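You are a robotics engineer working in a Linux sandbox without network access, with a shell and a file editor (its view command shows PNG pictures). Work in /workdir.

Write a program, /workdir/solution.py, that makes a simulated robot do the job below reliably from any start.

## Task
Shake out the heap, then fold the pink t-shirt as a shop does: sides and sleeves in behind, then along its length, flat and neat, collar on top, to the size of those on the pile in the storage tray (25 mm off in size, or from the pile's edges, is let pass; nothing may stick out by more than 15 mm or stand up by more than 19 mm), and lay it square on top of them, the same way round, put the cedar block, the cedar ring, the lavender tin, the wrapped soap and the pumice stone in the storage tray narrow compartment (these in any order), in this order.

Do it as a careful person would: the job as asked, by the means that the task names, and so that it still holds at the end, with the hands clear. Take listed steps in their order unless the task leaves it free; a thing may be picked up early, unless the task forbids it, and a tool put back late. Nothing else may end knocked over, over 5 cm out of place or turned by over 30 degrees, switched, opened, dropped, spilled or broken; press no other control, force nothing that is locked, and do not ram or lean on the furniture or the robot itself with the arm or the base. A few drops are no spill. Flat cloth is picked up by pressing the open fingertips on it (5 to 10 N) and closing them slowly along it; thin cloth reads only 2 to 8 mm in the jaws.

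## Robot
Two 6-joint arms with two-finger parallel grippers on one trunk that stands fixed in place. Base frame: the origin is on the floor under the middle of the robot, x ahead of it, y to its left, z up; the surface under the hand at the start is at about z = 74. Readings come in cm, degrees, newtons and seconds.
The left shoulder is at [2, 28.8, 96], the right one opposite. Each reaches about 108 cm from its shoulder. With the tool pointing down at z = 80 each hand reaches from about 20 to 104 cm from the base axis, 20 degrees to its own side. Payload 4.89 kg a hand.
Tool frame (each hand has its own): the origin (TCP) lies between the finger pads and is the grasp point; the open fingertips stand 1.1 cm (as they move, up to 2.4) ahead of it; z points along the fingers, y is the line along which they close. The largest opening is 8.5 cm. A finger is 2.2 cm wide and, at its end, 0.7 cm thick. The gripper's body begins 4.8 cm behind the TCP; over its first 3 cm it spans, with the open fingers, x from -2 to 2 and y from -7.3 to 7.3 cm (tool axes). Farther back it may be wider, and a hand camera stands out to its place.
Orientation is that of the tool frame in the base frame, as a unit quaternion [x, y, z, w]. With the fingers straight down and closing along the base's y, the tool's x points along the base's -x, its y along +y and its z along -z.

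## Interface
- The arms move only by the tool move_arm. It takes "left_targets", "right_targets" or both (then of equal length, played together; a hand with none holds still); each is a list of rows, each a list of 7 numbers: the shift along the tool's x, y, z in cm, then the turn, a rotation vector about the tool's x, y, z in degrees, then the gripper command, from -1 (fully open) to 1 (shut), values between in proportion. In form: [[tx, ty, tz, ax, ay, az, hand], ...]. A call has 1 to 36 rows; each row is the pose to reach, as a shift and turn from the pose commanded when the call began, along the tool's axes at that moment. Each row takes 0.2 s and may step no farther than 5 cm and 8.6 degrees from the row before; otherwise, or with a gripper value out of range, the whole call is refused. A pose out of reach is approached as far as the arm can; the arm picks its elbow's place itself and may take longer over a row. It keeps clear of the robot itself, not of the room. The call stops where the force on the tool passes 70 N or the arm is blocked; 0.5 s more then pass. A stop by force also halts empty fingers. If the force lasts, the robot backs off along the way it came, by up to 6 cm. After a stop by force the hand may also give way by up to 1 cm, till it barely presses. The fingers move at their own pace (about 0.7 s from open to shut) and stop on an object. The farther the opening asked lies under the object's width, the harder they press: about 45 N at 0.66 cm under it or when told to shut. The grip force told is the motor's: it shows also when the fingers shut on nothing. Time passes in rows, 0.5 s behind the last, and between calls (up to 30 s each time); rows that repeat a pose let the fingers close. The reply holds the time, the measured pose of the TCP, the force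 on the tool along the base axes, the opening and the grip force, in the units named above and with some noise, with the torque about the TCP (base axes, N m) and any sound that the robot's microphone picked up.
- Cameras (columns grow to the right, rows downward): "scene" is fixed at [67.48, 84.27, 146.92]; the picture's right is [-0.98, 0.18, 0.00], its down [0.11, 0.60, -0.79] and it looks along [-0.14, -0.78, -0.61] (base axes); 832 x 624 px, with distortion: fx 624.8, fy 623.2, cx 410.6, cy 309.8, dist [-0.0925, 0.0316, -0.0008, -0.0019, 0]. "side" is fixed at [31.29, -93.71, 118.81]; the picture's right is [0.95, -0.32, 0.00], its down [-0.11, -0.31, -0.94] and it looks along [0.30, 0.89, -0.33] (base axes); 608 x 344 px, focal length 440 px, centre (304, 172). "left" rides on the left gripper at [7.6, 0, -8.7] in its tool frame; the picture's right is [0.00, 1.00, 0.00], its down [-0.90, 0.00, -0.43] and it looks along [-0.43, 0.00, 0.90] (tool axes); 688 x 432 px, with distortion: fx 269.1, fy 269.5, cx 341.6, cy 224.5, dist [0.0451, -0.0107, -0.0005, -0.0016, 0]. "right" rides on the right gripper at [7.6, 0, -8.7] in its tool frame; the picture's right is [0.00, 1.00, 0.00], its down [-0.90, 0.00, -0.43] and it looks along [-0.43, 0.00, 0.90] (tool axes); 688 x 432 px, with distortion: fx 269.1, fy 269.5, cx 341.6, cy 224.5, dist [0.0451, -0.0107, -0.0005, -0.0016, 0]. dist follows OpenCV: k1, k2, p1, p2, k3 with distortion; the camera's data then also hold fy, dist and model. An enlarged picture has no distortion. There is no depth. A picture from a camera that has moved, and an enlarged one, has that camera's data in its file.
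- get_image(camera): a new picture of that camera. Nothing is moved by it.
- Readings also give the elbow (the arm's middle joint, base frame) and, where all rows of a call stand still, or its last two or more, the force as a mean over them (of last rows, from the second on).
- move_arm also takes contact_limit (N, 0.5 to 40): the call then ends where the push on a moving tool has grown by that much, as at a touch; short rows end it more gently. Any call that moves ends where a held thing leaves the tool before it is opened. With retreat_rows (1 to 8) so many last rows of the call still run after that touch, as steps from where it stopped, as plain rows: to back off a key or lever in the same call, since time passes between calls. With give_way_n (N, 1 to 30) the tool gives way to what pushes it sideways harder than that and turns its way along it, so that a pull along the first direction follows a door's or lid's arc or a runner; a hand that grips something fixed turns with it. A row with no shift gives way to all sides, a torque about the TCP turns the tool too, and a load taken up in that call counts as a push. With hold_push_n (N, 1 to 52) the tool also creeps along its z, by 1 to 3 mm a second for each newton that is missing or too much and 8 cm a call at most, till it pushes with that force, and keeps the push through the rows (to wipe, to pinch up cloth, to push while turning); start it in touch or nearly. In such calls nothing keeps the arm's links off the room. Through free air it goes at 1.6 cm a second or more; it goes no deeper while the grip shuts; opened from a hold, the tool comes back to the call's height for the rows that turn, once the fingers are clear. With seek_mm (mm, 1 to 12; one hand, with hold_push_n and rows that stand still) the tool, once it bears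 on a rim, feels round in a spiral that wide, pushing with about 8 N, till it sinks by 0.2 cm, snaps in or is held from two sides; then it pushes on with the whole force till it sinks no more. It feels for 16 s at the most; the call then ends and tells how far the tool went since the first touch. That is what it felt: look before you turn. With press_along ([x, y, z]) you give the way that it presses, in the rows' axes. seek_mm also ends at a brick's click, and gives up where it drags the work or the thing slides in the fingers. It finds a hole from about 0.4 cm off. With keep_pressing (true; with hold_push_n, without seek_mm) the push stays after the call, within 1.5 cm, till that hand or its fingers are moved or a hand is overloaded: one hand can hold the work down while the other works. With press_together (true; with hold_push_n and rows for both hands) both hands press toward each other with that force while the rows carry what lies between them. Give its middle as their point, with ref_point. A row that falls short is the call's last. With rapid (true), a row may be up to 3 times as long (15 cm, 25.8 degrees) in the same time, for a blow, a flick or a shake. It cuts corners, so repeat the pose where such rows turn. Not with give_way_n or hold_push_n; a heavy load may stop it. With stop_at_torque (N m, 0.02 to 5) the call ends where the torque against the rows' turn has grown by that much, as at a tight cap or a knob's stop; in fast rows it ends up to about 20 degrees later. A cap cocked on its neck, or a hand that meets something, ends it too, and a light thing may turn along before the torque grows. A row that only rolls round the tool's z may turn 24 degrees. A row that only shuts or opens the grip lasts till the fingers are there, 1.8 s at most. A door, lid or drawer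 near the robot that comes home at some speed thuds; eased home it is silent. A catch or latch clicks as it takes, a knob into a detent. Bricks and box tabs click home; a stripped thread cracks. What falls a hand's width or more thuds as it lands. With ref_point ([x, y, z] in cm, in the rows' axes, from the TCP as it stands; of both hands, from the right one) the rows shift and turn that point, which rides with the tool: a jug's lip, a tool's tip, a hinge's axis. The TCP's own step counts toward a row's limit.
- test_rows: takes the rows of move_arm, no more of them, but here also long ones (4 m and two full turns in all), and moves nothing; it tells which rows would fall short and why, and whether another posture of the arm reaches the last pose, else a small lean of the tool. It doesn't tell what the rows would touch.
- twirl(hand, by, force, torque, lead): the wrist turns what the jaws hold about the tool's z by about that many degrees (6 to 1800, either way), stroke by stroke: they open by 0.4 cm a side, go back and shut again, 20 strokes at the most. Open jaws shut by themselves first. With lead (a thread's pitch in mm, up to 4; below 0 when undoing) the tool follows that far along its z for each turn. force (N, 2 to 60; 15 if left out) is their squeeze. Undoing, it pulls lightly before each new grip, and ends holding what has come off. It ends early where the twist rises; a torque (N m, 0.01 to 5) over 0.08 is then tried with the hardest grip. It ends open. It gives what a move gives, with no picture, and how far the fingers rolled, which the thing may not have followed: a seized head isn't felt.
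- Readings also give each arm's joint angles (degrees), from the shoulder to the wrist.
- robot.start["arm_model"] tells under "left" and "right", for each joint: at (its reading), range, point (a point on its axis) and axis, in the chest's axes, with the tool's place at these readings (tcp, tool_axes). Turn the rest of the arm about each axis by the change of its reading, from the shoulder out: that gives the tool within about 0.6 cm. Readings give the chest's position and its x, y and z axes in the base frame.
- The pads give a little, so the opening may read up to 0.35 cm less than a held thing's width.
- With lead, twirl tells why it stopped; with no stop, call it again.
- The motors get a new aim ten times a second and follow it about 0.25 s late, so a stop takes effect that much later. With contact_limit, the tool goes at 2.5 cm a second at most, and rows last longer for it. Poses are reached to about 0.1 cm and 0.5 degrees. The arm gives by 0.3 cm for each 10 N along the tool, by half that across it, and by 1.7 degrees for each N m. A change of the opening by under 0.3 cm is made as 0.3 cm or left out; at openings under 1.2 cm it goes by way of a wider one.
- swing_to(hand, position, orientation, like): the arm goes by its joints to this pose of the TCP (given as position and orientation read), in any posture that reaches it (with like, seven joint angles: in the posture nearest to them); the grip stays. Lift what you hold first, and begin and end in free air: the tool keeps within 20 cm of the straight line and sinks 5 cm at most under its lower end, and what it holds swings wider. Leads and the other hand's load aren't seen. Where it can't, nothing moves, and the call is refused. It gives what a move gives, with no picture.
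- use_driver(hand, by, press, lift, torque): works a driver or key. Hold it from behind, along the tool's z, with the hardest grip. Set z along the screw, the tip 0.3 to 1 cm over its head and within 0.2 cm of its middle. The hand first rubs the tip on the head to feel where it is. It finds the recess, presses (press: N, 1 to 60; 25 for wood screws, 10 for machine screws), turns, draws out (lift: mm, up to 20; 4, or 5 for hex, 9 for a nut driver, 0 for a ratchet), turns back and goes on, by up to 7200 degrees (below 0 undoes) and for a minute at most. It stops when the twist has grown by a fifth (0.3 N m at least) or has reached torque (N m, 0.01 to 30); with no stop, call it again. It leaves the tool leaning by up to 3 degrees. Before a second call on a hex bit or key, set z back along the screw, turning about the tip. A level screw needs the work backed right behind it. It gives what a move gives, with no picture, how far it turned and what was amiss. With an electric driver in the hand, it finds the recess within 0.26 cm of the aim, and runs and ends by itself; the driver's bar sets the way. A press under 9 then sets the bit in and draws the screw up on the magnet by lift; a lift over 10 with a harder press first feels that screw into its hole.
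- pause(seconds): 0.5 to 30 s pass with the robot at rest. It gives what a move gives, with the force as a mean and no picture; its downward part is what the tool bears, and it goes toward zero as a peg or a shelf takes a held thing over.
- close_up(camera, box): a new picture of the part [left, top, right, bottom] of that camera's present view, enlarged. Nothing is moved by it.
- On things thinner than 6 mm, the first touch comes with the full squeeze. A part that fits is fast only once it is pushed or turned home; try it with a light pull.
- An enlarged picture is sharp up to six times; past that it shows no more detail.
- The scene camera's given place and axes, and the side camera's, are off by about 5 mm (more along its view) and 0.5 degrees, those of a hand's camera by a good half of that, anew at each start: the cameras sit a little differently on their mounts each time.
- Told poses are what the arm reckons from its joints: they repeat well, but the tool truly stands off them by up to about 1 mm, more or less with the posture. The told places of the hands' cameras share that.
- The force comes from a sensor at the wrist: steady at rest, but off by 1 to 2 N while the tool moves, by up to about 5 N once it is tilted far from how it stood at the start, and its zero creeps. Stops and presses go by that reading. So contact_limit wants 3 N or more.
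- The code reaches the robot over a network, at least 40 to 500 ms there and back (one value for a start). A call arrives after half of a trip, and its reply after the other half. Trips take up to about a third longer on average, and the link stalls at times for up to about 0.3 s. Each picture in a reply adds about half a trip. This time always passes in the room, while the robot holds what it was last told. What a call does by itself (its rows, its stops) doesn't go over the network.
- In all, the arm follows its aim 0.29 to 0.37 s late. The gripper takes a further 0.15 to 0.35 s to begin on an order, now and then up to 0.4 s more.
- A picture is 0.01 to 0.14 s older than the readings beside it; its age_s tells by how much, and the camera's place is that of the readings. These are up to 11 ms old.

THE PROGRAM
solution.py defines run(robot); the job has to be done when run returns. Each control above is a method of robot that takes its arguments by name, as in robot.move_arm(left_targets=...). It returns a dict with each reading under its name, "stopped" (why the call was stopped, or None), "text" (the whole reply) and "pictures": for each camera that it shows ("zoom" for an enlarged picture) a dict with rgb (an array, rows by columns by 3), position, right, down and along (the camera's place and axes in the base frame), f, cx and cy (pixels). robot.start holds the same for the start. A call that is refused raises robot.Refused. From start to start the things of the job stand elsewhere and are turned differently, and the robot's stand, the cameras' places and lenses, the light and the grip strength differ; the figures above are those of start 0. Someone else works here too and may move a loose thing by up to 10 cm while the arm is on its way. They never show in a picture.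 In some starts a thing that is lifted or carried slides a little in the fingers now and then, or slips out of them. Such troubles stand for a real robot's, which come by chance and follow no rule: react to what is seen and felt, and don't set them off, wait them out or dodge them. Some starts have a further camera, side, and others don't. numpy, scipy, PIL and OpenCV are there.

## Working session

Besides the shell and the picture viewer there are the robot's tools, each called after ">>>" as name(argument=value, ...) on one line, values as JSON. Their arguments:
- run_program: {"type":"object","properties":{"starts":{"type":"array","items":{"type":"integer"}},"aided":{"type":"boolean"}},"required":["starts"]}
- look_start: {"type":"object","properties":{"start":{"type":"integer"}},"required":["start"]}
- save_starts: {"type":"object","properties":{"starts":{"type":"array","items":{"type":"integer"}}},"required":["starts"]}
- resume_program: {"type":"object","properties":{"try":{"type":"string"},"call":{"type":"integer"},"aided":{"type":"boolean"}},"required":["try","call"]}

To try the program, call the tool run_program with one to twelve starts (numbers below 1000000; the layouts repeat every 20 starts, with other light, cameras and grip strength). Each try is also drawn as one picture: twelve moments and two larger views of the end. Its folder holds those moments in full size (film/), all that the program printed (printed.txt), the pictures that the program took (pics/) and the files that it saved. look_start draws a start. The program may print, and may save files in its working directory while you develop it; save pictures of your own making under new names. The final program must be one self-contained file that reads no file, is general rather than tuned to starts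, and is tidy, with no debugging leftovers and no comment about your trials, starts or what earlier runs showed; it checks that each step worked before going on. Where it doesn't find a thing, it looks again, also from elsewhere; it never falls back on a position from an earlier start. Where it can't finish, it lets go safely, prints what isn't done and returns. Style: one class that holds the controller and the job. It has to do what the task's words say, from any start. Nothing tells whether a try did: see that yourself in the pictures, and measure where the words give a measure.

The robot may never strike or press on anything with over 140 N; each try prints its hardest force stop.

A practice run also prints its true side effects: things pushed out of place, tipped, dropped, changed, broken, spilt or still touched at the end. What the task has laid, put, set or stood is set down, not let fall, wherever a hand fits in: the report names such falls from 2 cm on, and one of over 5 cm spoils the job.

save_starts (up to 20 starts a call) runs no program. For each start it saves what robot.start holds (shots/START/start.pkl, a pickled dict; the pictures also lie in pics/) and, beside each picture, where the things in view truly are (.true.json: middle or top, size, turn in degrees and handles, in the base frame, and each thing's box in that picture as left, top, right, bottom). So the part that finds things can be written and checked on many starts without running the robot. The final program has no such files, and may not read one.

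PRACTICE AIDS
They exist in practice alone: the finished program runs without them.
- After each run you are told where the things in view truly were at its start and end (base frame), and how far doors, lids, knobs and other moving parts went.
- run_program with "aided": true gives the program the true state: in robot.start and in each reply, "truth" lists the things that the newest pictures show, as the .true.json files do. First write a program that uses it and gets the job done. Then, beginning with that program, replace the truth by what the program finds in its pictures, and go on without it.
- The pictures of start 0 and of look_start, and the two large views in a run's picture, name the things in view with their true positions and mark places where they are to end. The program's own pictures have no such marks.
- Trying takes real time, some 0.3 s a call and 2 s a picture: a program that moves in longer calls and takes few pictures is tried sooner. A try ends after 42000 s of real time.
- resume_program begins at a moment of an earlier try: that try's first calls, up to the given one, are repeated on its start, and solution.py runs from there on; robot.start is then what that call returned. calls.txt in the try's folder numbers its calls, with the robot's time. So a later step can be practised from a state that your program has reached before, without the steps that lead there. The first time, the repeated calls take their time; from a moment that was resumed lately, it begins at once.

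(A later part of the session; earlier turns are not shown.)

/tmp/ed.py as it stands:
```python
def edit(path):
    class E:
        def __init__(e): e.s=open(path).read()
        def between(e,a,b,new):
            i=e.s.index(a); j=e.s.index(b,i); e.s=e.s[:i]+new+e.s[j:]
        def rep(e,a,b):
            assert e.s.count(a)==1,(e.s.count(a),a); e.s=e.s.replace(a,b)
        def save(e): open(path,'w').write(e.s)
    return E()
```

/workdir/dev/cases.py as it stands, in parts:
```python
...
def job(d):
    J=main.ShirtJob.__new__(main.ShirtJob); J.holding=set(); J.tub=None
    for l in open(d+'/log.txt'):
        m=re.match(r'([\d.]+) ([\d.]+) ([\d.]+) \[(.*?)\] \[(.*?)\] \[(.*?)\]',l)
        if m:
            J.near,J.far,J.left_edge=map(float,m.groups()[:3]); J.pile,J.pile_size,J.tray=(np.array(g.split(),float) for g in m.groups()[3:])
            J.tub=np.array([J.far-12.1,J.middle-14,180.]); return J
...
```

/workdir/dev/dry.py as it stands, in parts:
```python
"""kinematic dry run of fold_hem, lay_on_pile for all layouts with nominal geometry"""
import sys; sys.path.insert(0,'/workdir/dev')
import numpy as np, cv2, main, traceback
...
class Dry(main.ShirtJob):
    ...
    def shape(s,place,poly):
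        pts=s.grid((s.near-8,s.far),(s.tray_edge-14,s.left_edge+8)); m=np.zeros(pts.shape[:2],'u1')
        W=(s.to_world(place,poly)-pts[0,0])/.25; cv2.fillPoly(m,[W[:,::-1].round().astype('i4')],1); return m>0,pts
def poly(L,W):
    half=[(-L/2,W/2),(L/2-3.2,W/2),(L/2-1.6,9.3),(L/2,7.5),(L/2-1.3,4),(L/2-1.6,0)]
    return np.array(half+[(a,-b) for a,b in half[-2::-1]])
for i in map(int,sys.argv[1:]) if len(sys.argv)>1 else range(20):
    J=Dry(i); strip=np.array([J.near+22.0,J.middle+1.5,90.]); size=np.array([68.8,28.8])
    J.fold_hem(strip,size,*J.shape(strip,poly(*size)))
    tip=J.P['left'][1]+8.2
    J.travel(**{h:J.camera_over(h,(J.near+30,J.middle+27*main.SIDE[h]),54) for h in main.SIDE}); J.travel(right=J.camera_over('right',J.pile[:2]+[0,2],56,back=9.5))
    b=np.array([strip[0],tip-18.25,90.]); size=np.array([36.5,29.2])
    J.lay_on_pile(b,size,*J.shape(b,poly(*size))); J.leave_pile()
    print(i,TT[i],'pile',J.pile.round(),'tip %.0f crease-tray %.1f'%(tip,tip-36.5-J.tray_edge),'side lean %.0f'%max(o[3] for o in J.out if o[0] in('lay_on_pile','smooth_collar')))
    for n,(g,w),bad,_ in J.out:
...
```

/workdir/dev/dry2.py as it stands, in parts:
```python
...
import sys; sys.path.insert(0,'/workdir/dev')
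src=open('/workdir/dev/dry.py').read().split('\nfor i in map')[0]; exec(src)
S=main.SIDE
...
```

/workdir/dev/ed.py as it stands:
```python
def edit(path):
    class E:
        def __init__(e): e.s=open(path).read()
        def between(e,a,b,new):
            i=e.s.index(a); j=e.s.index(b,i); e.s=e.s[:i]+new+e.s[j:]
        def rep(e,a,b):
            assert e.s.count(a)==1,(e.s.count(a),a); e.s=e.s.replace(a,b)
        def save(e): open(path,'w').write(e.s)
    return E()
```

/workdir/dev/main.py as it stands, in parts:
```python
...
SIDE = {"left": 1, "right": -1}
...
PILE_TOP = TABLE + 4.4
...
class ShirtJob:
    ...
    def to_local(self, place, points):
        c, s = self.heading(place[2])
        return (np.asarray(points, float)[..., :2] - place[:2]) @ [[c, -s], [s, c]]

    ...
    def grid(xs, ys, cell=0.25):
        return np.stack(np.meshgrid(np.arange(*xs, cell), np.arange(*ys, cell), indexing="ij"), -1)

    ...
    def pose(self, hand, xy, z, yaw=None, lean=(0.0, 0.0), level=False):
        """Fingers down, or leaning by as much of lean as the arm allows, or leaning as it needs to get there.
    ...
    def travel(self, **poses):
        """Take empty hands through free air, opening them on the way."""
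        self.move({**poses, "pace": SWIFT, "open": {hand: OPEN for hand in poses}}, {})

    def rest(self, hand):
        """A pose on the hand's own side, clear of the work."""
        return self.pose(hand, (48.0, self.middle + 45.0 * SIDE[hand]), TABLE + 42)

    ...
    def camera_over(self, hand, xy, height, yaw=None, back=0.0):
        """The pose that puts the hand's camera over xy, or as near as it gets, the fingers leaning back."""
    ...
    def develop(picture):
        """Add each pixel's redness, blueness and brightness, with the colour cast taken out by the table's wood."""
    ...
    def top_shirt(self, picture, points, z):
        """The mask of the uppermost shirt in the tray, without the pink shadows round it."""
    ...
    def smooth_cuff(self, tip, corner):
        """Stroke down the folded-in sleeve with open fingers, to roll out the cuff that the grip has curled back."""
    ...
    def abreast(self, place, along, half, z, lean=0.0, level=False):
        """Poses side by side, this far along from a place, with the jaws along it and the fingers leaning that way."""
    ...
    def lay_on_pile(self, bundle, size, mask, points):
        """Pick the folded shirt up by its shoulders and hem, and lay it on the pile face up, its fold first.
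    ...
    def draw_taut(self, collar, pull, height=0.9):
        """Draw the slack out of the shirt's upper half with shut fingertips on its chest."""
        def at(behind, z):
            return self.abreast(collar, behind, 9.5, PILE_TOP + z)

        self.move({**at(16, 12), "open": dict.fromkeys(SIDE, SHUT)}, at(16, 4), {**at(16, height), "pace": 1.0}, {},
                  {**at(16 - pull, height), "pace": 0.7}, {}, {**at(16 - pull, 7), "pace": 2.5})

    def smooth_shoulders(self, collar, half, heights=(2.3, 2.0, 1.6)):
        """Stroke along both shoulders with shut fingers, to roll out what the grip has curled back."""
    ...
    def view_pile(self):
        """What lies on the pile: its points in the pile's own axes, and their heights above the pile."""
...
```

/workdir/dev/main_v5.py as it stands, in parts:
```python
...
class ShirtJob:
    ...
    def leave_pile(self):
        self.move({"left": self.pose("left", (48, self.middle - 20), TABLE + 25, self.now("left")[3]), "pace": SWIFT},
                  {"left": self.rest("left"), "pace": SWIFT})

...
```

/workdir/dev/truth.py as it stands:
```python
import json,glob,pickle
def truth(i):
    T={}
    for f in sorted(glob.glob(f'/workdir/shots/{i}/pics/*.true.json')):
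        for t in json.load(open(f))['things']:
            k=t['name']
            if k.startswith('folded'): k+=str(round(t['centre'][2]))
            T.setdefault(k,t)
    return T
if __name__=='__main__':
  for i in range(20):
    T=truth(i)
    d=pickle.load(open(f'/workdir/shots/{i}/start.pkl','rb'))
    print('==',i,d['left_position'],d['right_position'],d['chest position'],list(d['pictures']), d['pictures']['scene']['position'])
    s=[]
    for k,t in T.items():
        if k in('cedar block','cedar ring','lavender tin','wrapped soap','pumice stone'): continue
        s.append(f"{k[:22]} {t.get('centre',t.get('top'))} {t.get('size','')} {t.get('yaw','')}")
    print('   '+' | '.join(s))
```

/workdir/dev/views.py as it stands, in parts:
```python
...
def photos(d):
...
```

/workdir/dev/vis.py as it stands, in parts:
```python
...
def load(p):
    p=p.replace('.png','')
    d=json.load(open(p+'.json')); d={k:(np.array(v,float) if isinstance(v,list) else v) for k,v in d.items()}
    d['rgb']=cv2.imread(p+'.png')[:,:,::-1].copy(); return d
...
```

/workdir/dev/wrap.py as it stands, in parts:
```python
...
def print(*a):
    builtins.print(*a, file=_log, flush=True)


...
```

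```bash
cd /workdir; python3 - <<'EOF'
import sys; sys.path.insert(0,'/workdir/dev')
from ed import edit
e=edit('/workdir/dev/dry.py')
e.rep("size=np.array([68.8,28.8])\n","size=np.array([69.5,28.6])\n    J.P['right']=J.pose('right',(strip[0]+6,strip[1]-32),92); J.P['left']=J.pose('left',(strip[0]-4,strip[1]+18),92)\n    J.smooth_cuff(strip[:2]+[-6,17],strip[:2]+[1,5]); J.travel(**{h:J.camera_over(h,(J.near+30,J.middle+27*main.SIDE[h]),54) for h in main.SIDE})\n")
e.rep("J.lay_on_pile(b,size,*J.shape(b,poly(*size))); J.leave_pile()","c,h=J.lay_on_pile(b,size,*J.shape(b,poly(*size))); J.read_pile=lambda p:None; J.draw_taut(c,2.1); J.smooth_shoulders(c,h); J.view_pile(); J.travel(**J.abreast(c,16,h,main.PILE_TOP+20)); J.smooth_shoulders(c,h-2); J.view_pile(); J.travel(left=J.rest('left'))")
e.rep("'smooth_collar'","'smooth_shoulders'")
e.rep("tip-18.25","tip-18.4"); e.rep("[36.5,29.2]","[36.8,29.2]")
e.save()
EOF
python3 dev/dry.py; grep -n "#7[0-7] " /tmp/mock1/log.txt | cut -c1-220
```

```text
0 (23, 55) pile [ 47. -45.  -2.] tip 32 crease-tray 13.7 side lean 12
1 (18, 60) pile [ 43. -37.  -6.] tip 30 crease-tray 3.4 side lean 22
2 (28, 50) pile [ 53. -51.   1.] tip 37 crease-tray 26.1 side lean 26
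3 (28, 60) pile [ 53. -40.   2.] tip 37 crease-tray 13.7 side lean 12
4 (28, 50) pile [ 53. -50.   0.] tip 37 crease-tray 25.1 side lean 25
5 (23, 55) pile [ 48. -44.   1.] tip 32 crease-tray 14.2 side lean 12
6 (28, 60) pile [ 54. -38.  -6.] tip 37 crease-tray 11.3 side lean 12
7 (23, 45) pile [ 47. -55.  -1.] tip 32 crease-tray 24.0 side lean 28
8 (28, 50) pile [ 52. -50.  -1.] tip 37 crease-tray 24.0 side lean 24
9 (28, 60) pile [ 53. -39.   2.] tip 37 crease-tray 13.0 side lean 12
10 (23, 55) pile [ 48. -45.   2.] tip 32 crease-tray 14.8 side lean 12
11 (23, 60) pile [ 46. -40.   1.] tip 32 crease-tray 9.7 side lean 12
12 (28, 50) pile [ 53. -48.  -2.] tip 37 crease-tray 21.7 side lean 20
13 (23, 50) pile [ 47. -49.   4.] tip 32 crease-tray 17.5 side lean 15
14 (23, 65) pile [ 47. -35.  -1.] tip 32 crease-tray 4.7 side lean 12
15 (28, 65) pile [ 52. -35.   2.] tip 37 crease-tray 9.3 side lean 12
16 (23, 65) pile [ 48. -35.   3.] tip 32 crease-tray 4.6 side lean 12
17 (23, 55) pile [ 47. -45.   3.] tip 32 crease-tray 14.3 side lean 12
18 (28, 60) pile [ 52. -37.   3.] tip 37 crease-tray 10.6 side lean 12
19 (23, 45) pile [ 47. -52.   2.] tip 32 crease-tray 21.4 side lean 19
190:   photo #75 left
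191:   photo #76 right
244:   19s c213.8 #70 n6   | r [43.2 -29.6 117.7 90.0 0.0 -9.5] e0.0 F[0.0 0.0 0.0] w8.5 g0 
252:   19s c216.5 #71 n10   | l [59.2 28.1 92.0 -5.9 -11.9 0.0] e0.0 F[0.0 0.0 0.0] w8.5 g0 | r [30.1 31.1 92.0 -5.9 0.0 -0.0] e0.0 F[0.0 0.0 0.0] w8.5 g0 
254:   19s c218.4 #72 n7   | l [59.3 29.1 73.5 -5.9 -12.4 -4.3] e0.0 F[0.0 0.0 0.0] w8.5 g0 | r [30.2 32.1 73.5 -5.9 -0.4 -4.3] e0.0 F[0.0 0.0 0.0] w8.5 g0 
255:   19s c225.5 #73 n13 {hold_push_n:9}  | l [58.7 25.2 74.0 -5.9 -13.0 -10.7] e1.0 F[0.0 0.0 0.0] w1.7 g0 | r [29.8 28.2 74.0 -5.9 -1.1 -10.7] e1.0 F[0.0 0.0 0.0] w1.7 g0 
256:   19s c226.2 #74 n1   | l [58.7 25.2 74.0 -5.9 -13.0 -10.7] e0.0 F[-3.8 0.4 0.0] w0.5 g40 | r [29.8 28.2 74.0 -5.9 -1.1 -10.7] e0.0 F[3.8 -0.4 -0.0] w0.5 g40 
258:   20s c230.5 #75 n19   | l [55.3 -1.2 114.0 0.1 -12.0 -0.0] e0.0 F[-5.0 -0.0 0.0] w0.5 g40 | r [25.5 -1.2 114.0 0.1 -0.0 -0.0] e0.0 F[5.0 0.0 -0.0] w0.5 g40 
260:   20s c234.6 #76 n18   | l [24.2 -20.3 114.0 84.1 -22.2 -7.0] e0.0 F[-0.8 -6.7 -0.0] w0.5 g40 | r [21.1 -50.0 114.0 84.1 -5.8 31.0] e0.0 F[0.8 6.7 0.0] w0.5 g40 
262:   21s c238.3 #77 n16   | l [55.7 -23.6 80.4 84.1 -22.6 -0.3] e0.0 F[-0.4 -4.4 -0.0] w0.5 g40 | r [52.6 -53.3 80.4 84.1 -24.9 2.6] e0.0 F[0.4 4.4 0.0] w0.5 g40 
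```

```bash
cd /workdir; cat dev/dry2.py; cat > dev/t11.py <<'EOF'
from cases import *
from main import *
def pic(J,p): return dict(J.develop({a:b for a,b in load(p).items() if not isinstance(b,str)}),shut=False)
for d in sorted(glob.glob('runs/009_*')+glob.glob('runs/01[45]_*')):
    J=job(d); p=[x for x in photos(d) if x[0]=='find_tray'][0][1]; P=pic(J,p)
    points = J.grid(J.pile[0] + np.array([-36, 36]), J.pile[1] + np.array([-32, 40]), 0.2)
    top=J.top_shirt(P,points,PILE_TOP-1); al=J.to_local(J.pile,points[top])[:,0]
    print(d[5:],round(np.sum(al>al.max()-2)/np.sum(al<al.min()+2),2),J.pile_size,end=' | ')
EOF
python3 dev/t11.py
```

```text
"""kinematic dry run of the shake-out and side folds for all layouts with nominal geometry"""
import sys; sys.path.insert(0,'/workdir/dev')
src=open('/workdir/dev/dry.py').read().split('\nfor i in map')[0]; exec(src)
S=main.SIDE
class D2(Dry):
    def __init__(s,i):
        super().__init__(i); s.tub=np.array([s.far-12.1,s.middle-14,180.]); s.t=0; s.leans={}; s.xmin=99
    def send(s,tracks,options):
        super().send(tracks,options); s.t+=.5+.2*len(next(iter(tracks.values())))
        n=s.out[-1][0]
        for h in tracks:
            s.xmin=min(s.xmin,tracks[h][:,0].min())
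            if h in s.holding: s.leans[n]=max(s.leans.get(n,0),np.linalg.norm(tracks[h][:,4:6],axis=1).max().round())
    def stretch(s,most): return 73. if most>10 else 59.
    def cloth_in(s,*a):
        n=[f.name for f in traceback.extract_stack()][-2]
        if n=='take_lowest':
            h=[h for h in S if h in s.holding][0]; o=main.OTHER[h]; way=s.heading(s.P[o][3]); d=s.D if s.P[h][2]>100 else 33
            s.tips.append((s.P[h][:2]-d*way-[s.near,s.tray_edge]).round().astype(int).tolist())
            return s.shape(np.array([*(s.P[h][:2]-d*way),s.P[o][3]]),[(0,0),(8,-8),(40,-8),(40,8),(8,8)])
        return s.shape(np.array([s.near+26.,s.tray_edge+10,25.]),[(-23,4),(23,4),(23,40),(-23,40)])
def view(J): J.travel(**{h:J.camera_over(h,(J.near+30,J.middle+27*S[h]),54) for h in S})
for i in map(int,sys.argv[1:]) if len(sys.argv)>1 else range(20):
    J=D2(i); J.tips=[]; full=J.shape(np.array([J.near,J.middle,0.]),[(-5,-45),(70,-45),(70,45),(-5,45)])
    for first,D in (('right',40),('left',30)):
        J.D=D; view(J); J.travel(**{first:J.pose(first,(J.near+25,J.middle-10),84),main.OTHER[first]:J.rest(main.OTHER[first])}); J.holding={first}
        J.take_lowest(J.take_lowest(J.take_lowest(first,True))); J.lay_diagonal()
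    t0=J.t
    for nape,yaw in (((18,18),132),((24,19),141),((27,25),119),((26,-24),-126),((29,-28),-123),((22,-22),-135)):
        view(J); p=np.array([max(J.near+52,72)-48+nape[0],J.middle+nape[1],yaw],float); p[:2]=J.to_world(p,(-65.1,0))
        J.shake_by_shoulders(p,*full); J.lay_flat(0.)
    view(J); y=J.apart(0,0,0)['left'][1]; p=np.array([max(J.near+5,26)+18,y-30.5,90.])
    J.pinch_line(*J.far_line(*full,p,0,20.5)); J.lay_flat(); view(J); J.fold_first_side(*J.far_line(*full,p,0,14.3))
    print(i,TT[i],'t %.0f'%(t0/2),'xmin %.0f'%J.xmin,J.tips,{k[:9]:int(v) for k,v in J.leans.items() if v>45})
    seen=set()
    for n,(g,w),bad,_ in J.out:
        if (g<4 or bad) and (n,bad[:4],g<4) not in seen: print('     ',n,'%.1f'%g,w,bad); seen.add((n,bad[:4],g<4))
009_start0 0.38 [36.3 27.8] | 009_start1 0.37 [36.  27.3] | 009_start15 0.34 [35.8 27.1] | 009_start2 0.36 [36.  27.4] | 009_start7 0.4 [35.7 27.2] | 009_start9 0.34 [36.2 27.7] | 014_start21 0.36 [36.1 27.5] | 014_start22 0.29 [38.2 30.3] | 014_start29 0.35 [35.7 27.2] | 014_start35 0.37 [36.4 27.9] | 014_start36 0.37 [35.8 27.3] | 014_start39 0.5 [36.3 27.4] | 015_start41 0.33 [36.5 27.8] | 015_start42 0.45 [36.2 27.9] | 015_start49 0.39 [36.4 27.8] | 015_start55 0.4 [35.9 27.5] | 015_start56 0.42 [35.8 27.5] | 015_start59 0.46 [36.3 27.8] | 
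```

```bash
cd /workdir; ls; ls dev; wc -l dev/main.py dev/wrap.py dev/x8.py solution.py
```

```text
dev
pics
runs
shots
solution.py
start0
base.py
cases.py
col.py
dry.py
dry2.py
ed.py
k2.py
k3.py
k4.py
kin.py
lg.sh
main.py
main_v1.py
main_v2.py
main_v3.py
main_v4.py
main_v5.py
mock.py
o.png
o2.png
off.py
p1.py
p2.py
p3.py
p4.py
pw.py
r7.py
rel.py
rel2.py
scenes0.png
scenes1.png
scenes2.png
scenes3.png
show.py
surv.py
t1.py
t10.py
t11.py
t2.py
t3.py
t4.py
t5.py
t6.py
t7.py
t8.py
t9.py
tl.py
truth.py
v0.png
v1.png
v2.png
views.py
vis.py
wrap.py
x1.py
x2.py
x3.py
x4.py
x5.py
x6.py
x7.py
x8.py
  1378 dev/main.py
   121 dev/wrap.py
   143 dev/x8.py
  1642 solution.py
  3284 total
```

```bash
cd /workdir; sed -n 1,420p dev/main.py
```

```text
"""Shake out a t-shirt, fold it, lay it on the pile, and put five small things in the tray.

Lengths are in cm and angles in degrees, in the base frame. A place on the table is x, y, yaw. A hand's
pose is x, y, z of its shut fingertips, its yaw, and how far its fingers lean toward x and toward y.
A step that does not work raises RuntimeError.
"""
import cv2
import numpy as np
from scipy.ndimage import binary_fill_holes, map_coordinates
from scipy.optimize import minimize
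from scipy.spatial.transform import Rotation

SIDE = {"left": 1, "right": -1}
OTHER = {"left": "right", "right": "left"}
INWARD = {"left": -90.0, "right": 90.0}  # the yaw at which a hand's camera looks toward the other hand
OPEN, SHUT = 8.5, 0.0
FINGERTIP = 2.5  # from the TCP to the shut fingertips
CAMERA = np.array([7.6, 0.0, -8.7 - FINGERTIP])  # from the fingertips to the hand's camera, in tool axes
SWIFT, STEADY, GENTLE = 8.0, 4.4, 1.5  # cm a row
PATIENCE = 620.0  # seconds after which no new attempt at the shirt is begun

TABLE = 74.0
TUB_SIZE, TUB_RIM = (23.2, 29.0), TABLE + 9.0
TRAY_SIZE, TRAY_RIM, TRAY_FLOOR = (41.0, 43.0), TABLE + 3.0, TABLE + 0.5
COMPARTMENT_SIZE, COMPARTMENT_OFFSET = (39.8, 7.8), 17.0
PILE_TOP = TABLE + 4.4
BOARD_TOP = TABLE + 0.8
THINGS = {  # look, length, width, height
    "cedar block": ("cedar", 6.0, 3.0, 2.2),
    "wrapped soap": ("cream", 6.2, 4.0, 2.2),
    "pumice stone": ("speckled", 6.0, 3.8, 2.8),
    "cedar ring": ("cedar", 4.3, 4.3, 1.8),
    "lavender tin": ("purple", 4.8, 4.8, 2.4),
}
RING_WALL = 1.4
LIKE = 0.55  # the least score at which a thing counts as seen
FINGER_ROOM = 1.9  # left between things in the compartment

# The flat shirt: from the middle of its hem toward the collar, and outward from its centre line.
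HEM_CORNER, ARMPIT, SHOULDER, NAPE = (0.4, 23.5), (41.0, 23.8), (62.7, 21.0), (66.4, 0.0)
COLLAR = [NAPE, (66.7, 4.0), (68.0, 7.5), (66.4, 9.3)]
SLEEVE = [SHOULDER, (58.6, 28.4), (51.6, 36.0), (39.6, 28.8)]
SIDE_AND_HEM = [ARMPIT, HEM_CORNER, (0.0, 0.0), (0.0, -10.0)]
LOOP = 1.1  # the length of cloth that a fold takes up by being round
TWO_LAYERS = 0.28  # the least opening of jaws that hold a pinch of both front and back


class ShirtJob:
    """The controller of the two arms, and the job that they do."""

    def __init__(self, robot):
        self.robot = robot
        self.readings = robot.start
        self.opening = {hand: OPEN for hand in SIDE}
        self.holding = set()
        self.near = self.far = self.left_edge = None
        self.tray = self.pile = self.pile_size = None
        self.tub = self.tub_home = None
        self.undone = ["the t-shirt", *(f"the {name}" for name in THINGS)]

    # ---------------------------------------------------------------- geometry

    @staticmethod
    def heading(angle):
        return np.array([np.cos(np.radians(angle)), np.sin(np.radians(angle))])

    @staticmethod
    def bearing(vector):
        return float(np.degrees(np.arctan2(vector[1], vector[0])))

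    @staticmethod
    def wrap(angle, period, around=0.0):
        return (angle - around + period / 2) % period - period / 2 + around

    def to_world(self, place, points):
        c, s = self.heading(place[2])
        return np.asarray(points, float) @ [[c, s], [-s, c]] + place[:2]

    def to_local(self, place, points):
        c, s = self.heading(place[2])
        return (np.asarray(points, float)[..., :2] - place[:2]) @ [[c, -s], [s, c]]

    @staticmethod
    def grid(xs, ys, cell=0.25):
        return np.stack(np.meshgrid(np.arange(*xs, cell), np.arange(*ys, cell), indexing="ij"), -1)

    def within(self, place, size, points, margin=0.0):
        return (np.abs(self.to_local(place, points)) < np.divide(size, 2) + margin).all(-1)

    @property
    def tray_edge(self):
        corners = [(TRAY_SIZE[0] / 2 * end, TRAY_SIZE[1] / 2) for end in (1, -1)]
        return self.to_world(self.tray, corners)[:, 1].max()

    @property
    def size(self):
        """The length and width to fold to: those of the pile, whose rounded edges look a little smaller."""
        return self.pile_size + (1.0, 0.3)

    @property
    def middle(self):
        """The y of the middle of the free table between the tray and the left edge."""
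        return (self.tray_edge + self.left_edge) / 2

    # ---------------------------------------------------------------- moving

    @staticmethod
    def axes(pose):
        """The tool's axes in a pose, as the columns of a matrix."""
        lean = Rotation.from_rotvec([pose[5], -pose[4], 0.0], degrees=True)
        return (lean * Rotation.from_euler("yz", [180.0, pose[3]], degrees=True)).as_matrix()

    def shortfall(self, hand, pose):
        """How far a pose lies beyond (above 0) or inside (below 0) the arm's easy reach, and the arm's heading."""
        fingers = self.axes(pose)[:, 2]
        wrist = pose[:3] - fingers * (24.2 + FINGERTIP) - [6.0, 42.0 * SIDE[hand], 96.0]
        radius = max(np.hypot(*wrist[:2]), 13.5)
        angle = np.arctan2(wrist[1], wrist[0]) + SIDE[hand] * np.arcsin(13.4 / radius)
        ahead = np.array([np.cos(angle), np.sin(angle), 0.0])
        link = np.cross(fingers, [-ahead[1], ahead[0], 0.0])
        joint = wrist - 10.0 * link / max(np.linalg.norm(link), 1e-6)
        out = joint @ ahead
        return max(np.hypot(out, joint[2]) - 79.5, 0.0) + min(out - 16.0, 0.0), ahead[:2]

    def pose(self, hand, xy, z, yaw=None, lean=(0.0, 0.0), level=False):
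        """Fingers down, or leaning by as much of lean as the arm allows, or leaning as it needs to get there.

        With level, that last lean keeps both fingertips at the same height."""
        for part in np.linspace(1, 0, 16):
            pose = np.array([xy[0], xy[1], z, INWARD[hand] if yaw is None else yaw, *(part * np.array(lean))])
            if self.shortfall(hand, pose)[0] >= 0:
                break
        while True:
            short, way = self.shortfall(hand, pose)
            if short == 0 or np.linalg.norm(pose[4:]) > (35 if level else 88):
                return pose
            if level:
                way = self.heading(pose[3]) * np.copysign(1.0, way @ self.heading(pose[3]))
            further = np.array([*pose[:4], *(pose[4:] + 1.5 * np.sign(short) * way)])
            if abs(self.shortfall(hand, further)[0]) >= abs(short):
                return pose
            pose = further

    def now(self, hand):
        _, jaws, fingers = Rotation.from_quat(self.readings[hand + "_orientation"]).as_matrix().T
        lean = self.heading(self.bearing(fingers)) * np.degrees(np.arccos(np.clip(-fingers[2], -1, 1)))
        jaws = Rotation.from_rotvec([-lean[1], lean[0], 0.0], degrees=True).apply(jaws)
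        yaw = self.wrap(self.bearing(jaws) - 90, 360, -20 * SIDE[hand])
        return np.array([*(self.readings[hand + "_position"] + FINGERTIP * fingers), yaw, *lean])

    @staticmethod
    def shifted(pose, shift):
        return pose + [*shift, 0.0, 0.0, 0.0]

    @staticmethod
    def drawn_in(opening):
        """How much less far the fingertips reach when they are held apart."""
        return 5.7 - np.sqrt(5.7 ** 2 - (opening / 2 - 0.54) ** 2)

    def raised(self, hand, by):
        now = self.now(hand)
        return self.pose(hand, now[:2], now[2] + by, now[3], now[4:])

    def width(self, hand):
        return self.readings[hand + "_gripper_width"]

    def move(self, *legs, may_stop=False, **options):
        """Go through legs. Each gives poses by hand, and may give openings ("open"), "pace" and least "rows"."""
        hands = [h for h in SIDE if any(h in leg or h in leg.get("open", ()) for leg in legs)]
        tracks = {hand: [np.append(self.now(hand), self.opening[hand])] for hand in hands}
        for leg in legs:
            pace, count, goals = leg.get("pace", STEADY), leg.get("rows", 1), {}
            for hand, track in tracks.items():
                goals[hand] = np.append(leg.get(hand, track[-1][:6]), leg.get("open", {}).get(hand, track[-1][6]))
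                change = goals[hand] - track[-1]
                turn = np.linalg.norm(change[3:6]) / np.clip(1.9 * pace, 6, 20)
                count = max(count, np.linalg.norm(change[:3]) / pace, turn)
            for hand, track in tracks.items():
                track.extend(np.linspace(track[-1], goals[hand], int(np.ceil(count)) + 1)[1:])
        return self.follow({hand: np.array(track[1:]) for hand, track in tracks.items()}, may_stop, options)

    def follow(self, tracks, may_stop, options):
        """Send rows of poses and openings, a call at a time; tells whether the arms were stopped."""
        restarts = 0
        while total := len(next(iter(tracks.values()))):
            count = int(np.ceil(total / np.ceil(total / 36)))
            rows = {hand: track[:count] for hand, track in tracks.items()}
            stopped = self.send(rows, options)
            if any(self.width(hand) < 0.1 for hand in self.holding):
                raise RuntimeError("what the hand held has slipped out of its fingers")
            away = np.max([np.linalg.norm(rows[hand][:, :3] - self.now(hand)[:3], axis=1) for hand in rows], 0)
            if stopped:
                count = np.argmin(away + sum(np.abs(rows[hand][:, 6] - self.width(hand)) for hand in rows))
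                self.opening.update({hand: rows[hand][count, 6] for hand in rows})
            if stopped and ("left the tool" in stopped or "broke the call off" in stopped) and restarts < 3:
                restarts += 1  # loose cloth has brushed the fingers, or the link has failed: go on from here
            elif stopped or (away[-1] > 4 and "hold_push_n" not in options):
                if may_stop:
                    return True
                raise RuntimeError(f"the arm was stopped ({stopped or 'out of reach'})")
            tracks = {hand: track[count:] for hand, track in tracks.items()}
        return False

    def send(self, tracks, options):
        targets, rapid = {}, False
        for hand, track in tracks.items():
            poses = np.vstack([self.now(hand), track[:, :6]])
            axes = np.array([self.axes(pose) for pose in poses])
            tcps = poses[:, :3] - FINGERTIP * axes[:, :, 2]
            shifts, turns = (tcps - tcps[0]) @ axes[0], Rotation.from_matrix(axes[0].T @ axes)
            rapid |= np.linalg.norm(np.diff(shifts, axis=0), axis=1).max() > 4.95
            rapid |= np.degrees((turns[:-1].inv() * turns[1:]).magnitude()).max() > 8.5
            grips = np.clip(1 - 2 * track[:, 6] / OPEN, -1, 1)
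            rows = np.column_stack([shifts[1:], turns[1:].as_rotvec(degrees=True), grips])
            targets[hand + "_targets"] = rows.tolist()
            self.opening[hand] = track[-1, 6]
        if rapid:
            options = dict(options, rapid=True)
        try:
            self.readings = self.robot.move_arm(**targets, **options)
        except self.robot.Refused as refusal:
            self.readings = self.robot.pause(seconds=0.5)
            return str(refusal)
        return self.readings["stopped"]

    def travel(self, **poses):
        """Take empty hands through free air, opening them on the way."""
        self.move({**poses, "pace": SWIFT, "open": {hand: OPEN for hand in poses}}, {})

    def rest(self, hand):
        """A pose on the hand's own side, clear of the work."""
        return self.pose(hand, (48.0, self.middle + 45.0 * SIDE[hand]), TABLE + 42)

    # ---------------------------------------------------------------- seeing

    def camera_over(self, hand, xy, height, yaw=None, back=0.0):
        """The pose that puts the hand's camera over xy, or as near as it gets, the fingers leaning back."""
        yaw = INWARD[hand] if yaw is None else yaw
        view = np.array([xy[0], xy[1], TABLE + height, yaw, *(-back * self.heading(yaw))])
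        for _ in range(30):
            pose = self.shifted(view, -self.axes(view) @ CAMERA)
            short, way = self.shortfall(hand, pose)
            if short == 0:
                break
            view += np.sign(short) * np.array([*(-0.5 * way), 0.0, 0.0, *way])
        return pose

    @staticmethod
    def develop(picture):
        """Add each pixel's redness, blueness and brightness, with the colour cast taken out by the table's wood."""
        picture = {key: np.asarray(value) for key, value in picture.items() if value is not None}
        red, green, blue = cv2.split(np.log(cv2.GaussianBlur(picture["rgb"].astype("f4"), (0, 0), 0.8) + 3))
        redness, blueness = red - green, blue - green
        wood = (blueness < -0.2) & (redness > 0.08) & (redness < 0.42)
        if wood.mean() > 0.03:
            redness -= np.median(redness[wood]) - 0.24
        return dict(picture, tones=cv2.merge([redness, blueness, green]))

    def photo(self, hand):
        return dict(self.develop(self.robot.get_image(camera=hand)["pictures"][hand]), shut=hand in self.holding)

    @staticmethod
    def project(picture, points, z):
        """Pixels of points at height z, and which of them are in view and not behind the fingers."""
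        rays = np.concatenate([points, np.broadcast_to(z, points.shape[:-1])[..., None]], -1) - picture["position"]
        depth = np.maximum(rays @ picture["along"], 1e-3)
        x, y = np.clip(rays @ picture["right"] / depth, -2, 2), np.clip(rays @ picture["down"] / depth, -2, 2)
        clear = (y < 0.11) | (y < 0.1 + 0.4 * np.abs(x) if picture.get("shut") else (np.abs(x) < 0.31) & (y < 0.57))
        if "dist" in picture:
            k1, k2, p1, p2, k3 = picture["dist"]
            r = x * x + y * y
            scale = 1 + r * (k1 + r * (k2 + r * k3))
            x, y = (x * scale + 2 * p1 * x * y + p2 * (r + 2 * x * x),
                    y * scale + 2 * p2 * x * y + p1 * (r + 2 * y * y))
        u, v = picture["cx"] + picture["f"] * x, picture["cy"] + picture.get("fy", picture["f"]) * y
        rows, columns = picture["rgb"].shape[:2]
        return u.astype("f4"), v.astype("f4"), clear & (u >= 0) & (v >= 0) & (u <= columns - 1) & (v <= rows - 1)

    def tones(self, pictures, points, z):
        """The colours at a grid of points, each from the nearest camera that sees it; NaN where none does."""
        tones = np.full(points.shape[:2] + (3,), np.nan, "f4")
        nearest = np.full(points.shape[:2], np.inf)
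        for picture in pictures:
            u, v, seen = self.project(picture, points, z)
            distance = np.linalg.norm(points - picture["position"][:2], axis=-1)
            better = seen & (distance < nearest)
            tones[better] = cv2.remap(picture["tones"], u, v, cv2.INTER_LINEAR)[better]
            nearest[better] = distance[better]
        return tones

    @staticmethod
    def coloured(tones, colour):
        red, blue, light = np.moveaxis(tones, -1, 0)
        return {
            "wood": (blue < -0.17) & (red > 0.1) & (red < 0.45) & (light > 3.6),
            "pale": (np.abs(red - 0.03) < 0.14) & (blue > -0.17) & (blue < 0.1) & (light > 4.2),
            "pink": (red > 0.16) & (blue > -0.05) & (blue < 0.9 * red) & (red - 2 * blue < 0.7) & (light > 3.2),
            "pinkish": (blue > -0.11) & (blue < 0.3) & (light > 3.2) & ((red > 0.1) | (light > 5.42)),
            "slate": (np.abs(red) < 0.15) & (blue > 0.03) & (light < 4.8),
        }[colour]

    @staticmethod
    def likeness(tones, look):
        """How much each point looks like one of the small things, from 0 to 1."""
        def ramp(value, none, full):
            return np.nan_to_num(np.clip((value - none) / (full - none), 0, 1))

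        red, blue, light = np.moveaxis(tones, -1, 0)
        if look == "cedar":
            return ramp(red, 0.31, 0.42) * ramp(blue, 0.0, -0.1)
        if look == "purple":
            lettered = ramp(blue, 0.28, 0.42) * ramp(red, 0.05, 0.15)
            return cv2.morphologyEx(lettered, cv2.MORPH_CLOSE, cv2.getStructuringElement(cv2.MORPH_ELLIPSE, (13, 13)))
        if look == "cream":
            brightest = np.percentile(np.nan_to_num(light), 99.5)
            return ramp(blue, -0.04, -0.12) * ramp(red, 0.2, 0.13) * ramp(light - brightest, -0.55, -0.25)
        grain = np.sqrt(np.maximum(cv2.cornerMinEigenVal(np.nan_to_num(light, nan=4.5), 5), 0))
        return ramp(grain, 0.06, 0.12) * ramp(np.abs(red), 0.22, 0.12)

    @staticmethod
    def patches(mask, smooth=3, close=3):
        """The connected parts of a mask, largest first, without specks or holes."""
        mask = binary_fill_holes(cv2.morphologyEx(mask.astype("u1"), cv2.MORPH_CLOSE, np.ones((close, close), "u1")))
        round_brush = cv2.getStructuringElement(cv2.MORPH_ELLIPSE, (smooth, smooth))
        mask = cv2.morphologyEx(mask.astype("u1"), cv2.MORPH_OPEN, round_brush)
        _, labels, stats, _ = cv2.connectedComponentsWithStats(mask)
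        return [labels == 1 + i for i in np.argsort(-stats[1:, cv2.CC_STAT_AREA])[:12]]

    def box_around(self, points, around=0.0):
        """The place and size of the smallest rectangle round points, its yaw within 45 degrees of around."""
        centre, size, angle = cv2.minAreaRect(points.astype("f4"))
        yaw = self.wrap(angle, 90, around)
        return np.array([*centre, yaw]), np.array(size[::-1] if round((yaw - angle) / 90) % 2 else size)

    def long_edges(self, place, cloth):
        """Stations along a folded shirt, short of its ends, and at each its two edges across it."""
        local = self.to_local(place, cloth)
        stations = np.arange(local[:, 0].min() + 3, local[:, 0].max() - 7, 2.0)
        slices = [local[np.abs(local[:, 0] - station) < 0.5, 1] for station in stations]
        if len(stations) < 8 or min(map(len, slices)) == 0:
            raise RuntimeError("the folded shirt has lost its shape")
        return stations, {-1: np.array([s.min() for s in slices]), 1: np.array([s.max() for s in slices])}

    def measure_fold(self, guess, cloth):
        """The place of the middle of a folded shirt, its yaw as that of guess, and its length and width."""
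        stations, edges = self.long_edges(guess, cloth)
        slope, offset = np.polyfit(stations, (edges[1] + edges[-1]) / 2, 1)
        place = np.array([*self.to_world(guess, (0, offset)), guess[2] + np.degrees(np.arctan(slope))])
        along = self.to_local(place, cloth)[:, 0]
        place[:2] = self.to_world(place, ((along.min() + along.max()) / 2, 0))
        return place, np.array([np.ptp(along), np.median(edges[1] - edges[-1])])

    @staticmethod
    def outline(*lines):
        """Points on and beside lines that have the inside on their left, each with its distance outside."""
        marks = []
        for line in lines:
            for start, end in zip(np.array(line[:-1]), np.array(line[1:])):
                length = np.linalg.norm(end - start)
                outward = np.array([end[1] - start[1], start[0] - end[0]]) / length
                count = max(1, round(length / 2.5))
                for part in (np.arange(count) + 0.5) / count:
                    marks += [(*(start + (end - start) * part + outward * off), off) for off in (-1.0, 0.0, 1.0)]
        return np.array(marks)

    def fit(self, mask, points, outline, guess, shift, turn):
        """The place near guess where an outline lies best on the mask's edge, and each mark's miss there."""
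        origin, cell = points[0, 0], points[1, 0, 0] - points[0, 0, 0]
        outside, inside = (cv2.distanceTransform(m.astype("u1"), cv2.DIST_L2, 5) for m in (~mask, mask))
        distance = np.where(mask, 0.5 - inside, outside - 0.5) * cell

        def misses(place, offsets=0.0, order=1):
            cells = (self.to_world(place, outline[:, :2]) + offsets - origin) / cell
            return map_coordinates(distance, np.moveaxis(cells, -1, 0), order=order, mode="nearest") - outline[:, 2]

        steps = np.linspace(-shift, shift, 2 * int(np.ceil(shift / 1.5)) + 1)
        offsets = np.stack(np.meshgrid(steps, steps), -1).reshape(-1, 1, 2)
        trials = []
        for yaw in guess[2] + np.linspace(-turn, turn, 2 * int(np.ceil(turn / 4)) + 1):
            costs = np.minimum(np.abs(misses(np.array([*guess[:2], yaw]), offsets, 0)), 3.0).mean(1)
            trials.append((costs.min(), *(guess[:2] + offsets[costs.argmin(), 0]), yaw))
        start = np.array(min(trials)[1:])
        simplex = start + np.vstack([np.zeros(3), np.diag([1.0, 1.0, 2.0])])
        best = minimize(lambda place: np.minimum(np.abs(misses(place)), 1.5).mean(), start, method="Nelder-Mead",
                        options={"initial_simplex": simplex, "xatol": 0.03, "fatol": 1e-3}).x
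        return best, misses(best)

    @staticmethod
    def corners(size):
        return np.array([(-1, -1), (1, -1), (1, 1), (-1, 1), (-1, -1)]) * size / 2

    def relief(self, pictures, points, levels, window):
        """Heights from two pictures: at each point the level where they agree best, and how well they do."""
        def blur(image):
            return cv2.GaussianBlur(image.astype("f4"), (0, 0), window / 2)

        scores = []
        for z in levels:
            views = [self.tones([picture], points, z)[..., 2] for picture in pictures]
            both = np.isfinite(sum(views))
            seen = blur(both) + 1e-6
            first, second = (np.where(both, view - blur(np.where(both, view, 0)) / seen, 0) for view in views)
            scores.append(seen * blur(first * second) / np.sqrt(blur(first ** 2) * blur(second ** 2) + 1e-10))
        return np.asarray(levels)[np.argmax(scores, 0)], np.max(scores, 0)

    # ---------------------------------------------------------------- the table, the tray and the tub

    def survey(self):
        """Find the table's edges, the pile with its tray, and the tub."""
        points, pictures = self.grid((5, 125), (-100, 85), 0.5), []
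        for left, right, x in ((52, -42, 55), (32, -56, 55), (60, -28, 62)):
            self.travel(left=self.pose("left", (x, left), TABLE + 56), right=self.pose("right", (x, right), TABLE + 56))
            pictures += [self.photo(hand) for hand in SIDE]
            if len(pictures) > 2 and self.read_survey(pictures, points):
                break
        else:
            raise RuntimeError("the table and the pile in its tray are not found")
        top = self.find_tray()
        along = self.to_local(self.pile, top)[:, 0]
        if np.sum(along > along.max() - 2) > 2 * np.sum(along < along.min() + 2):
```

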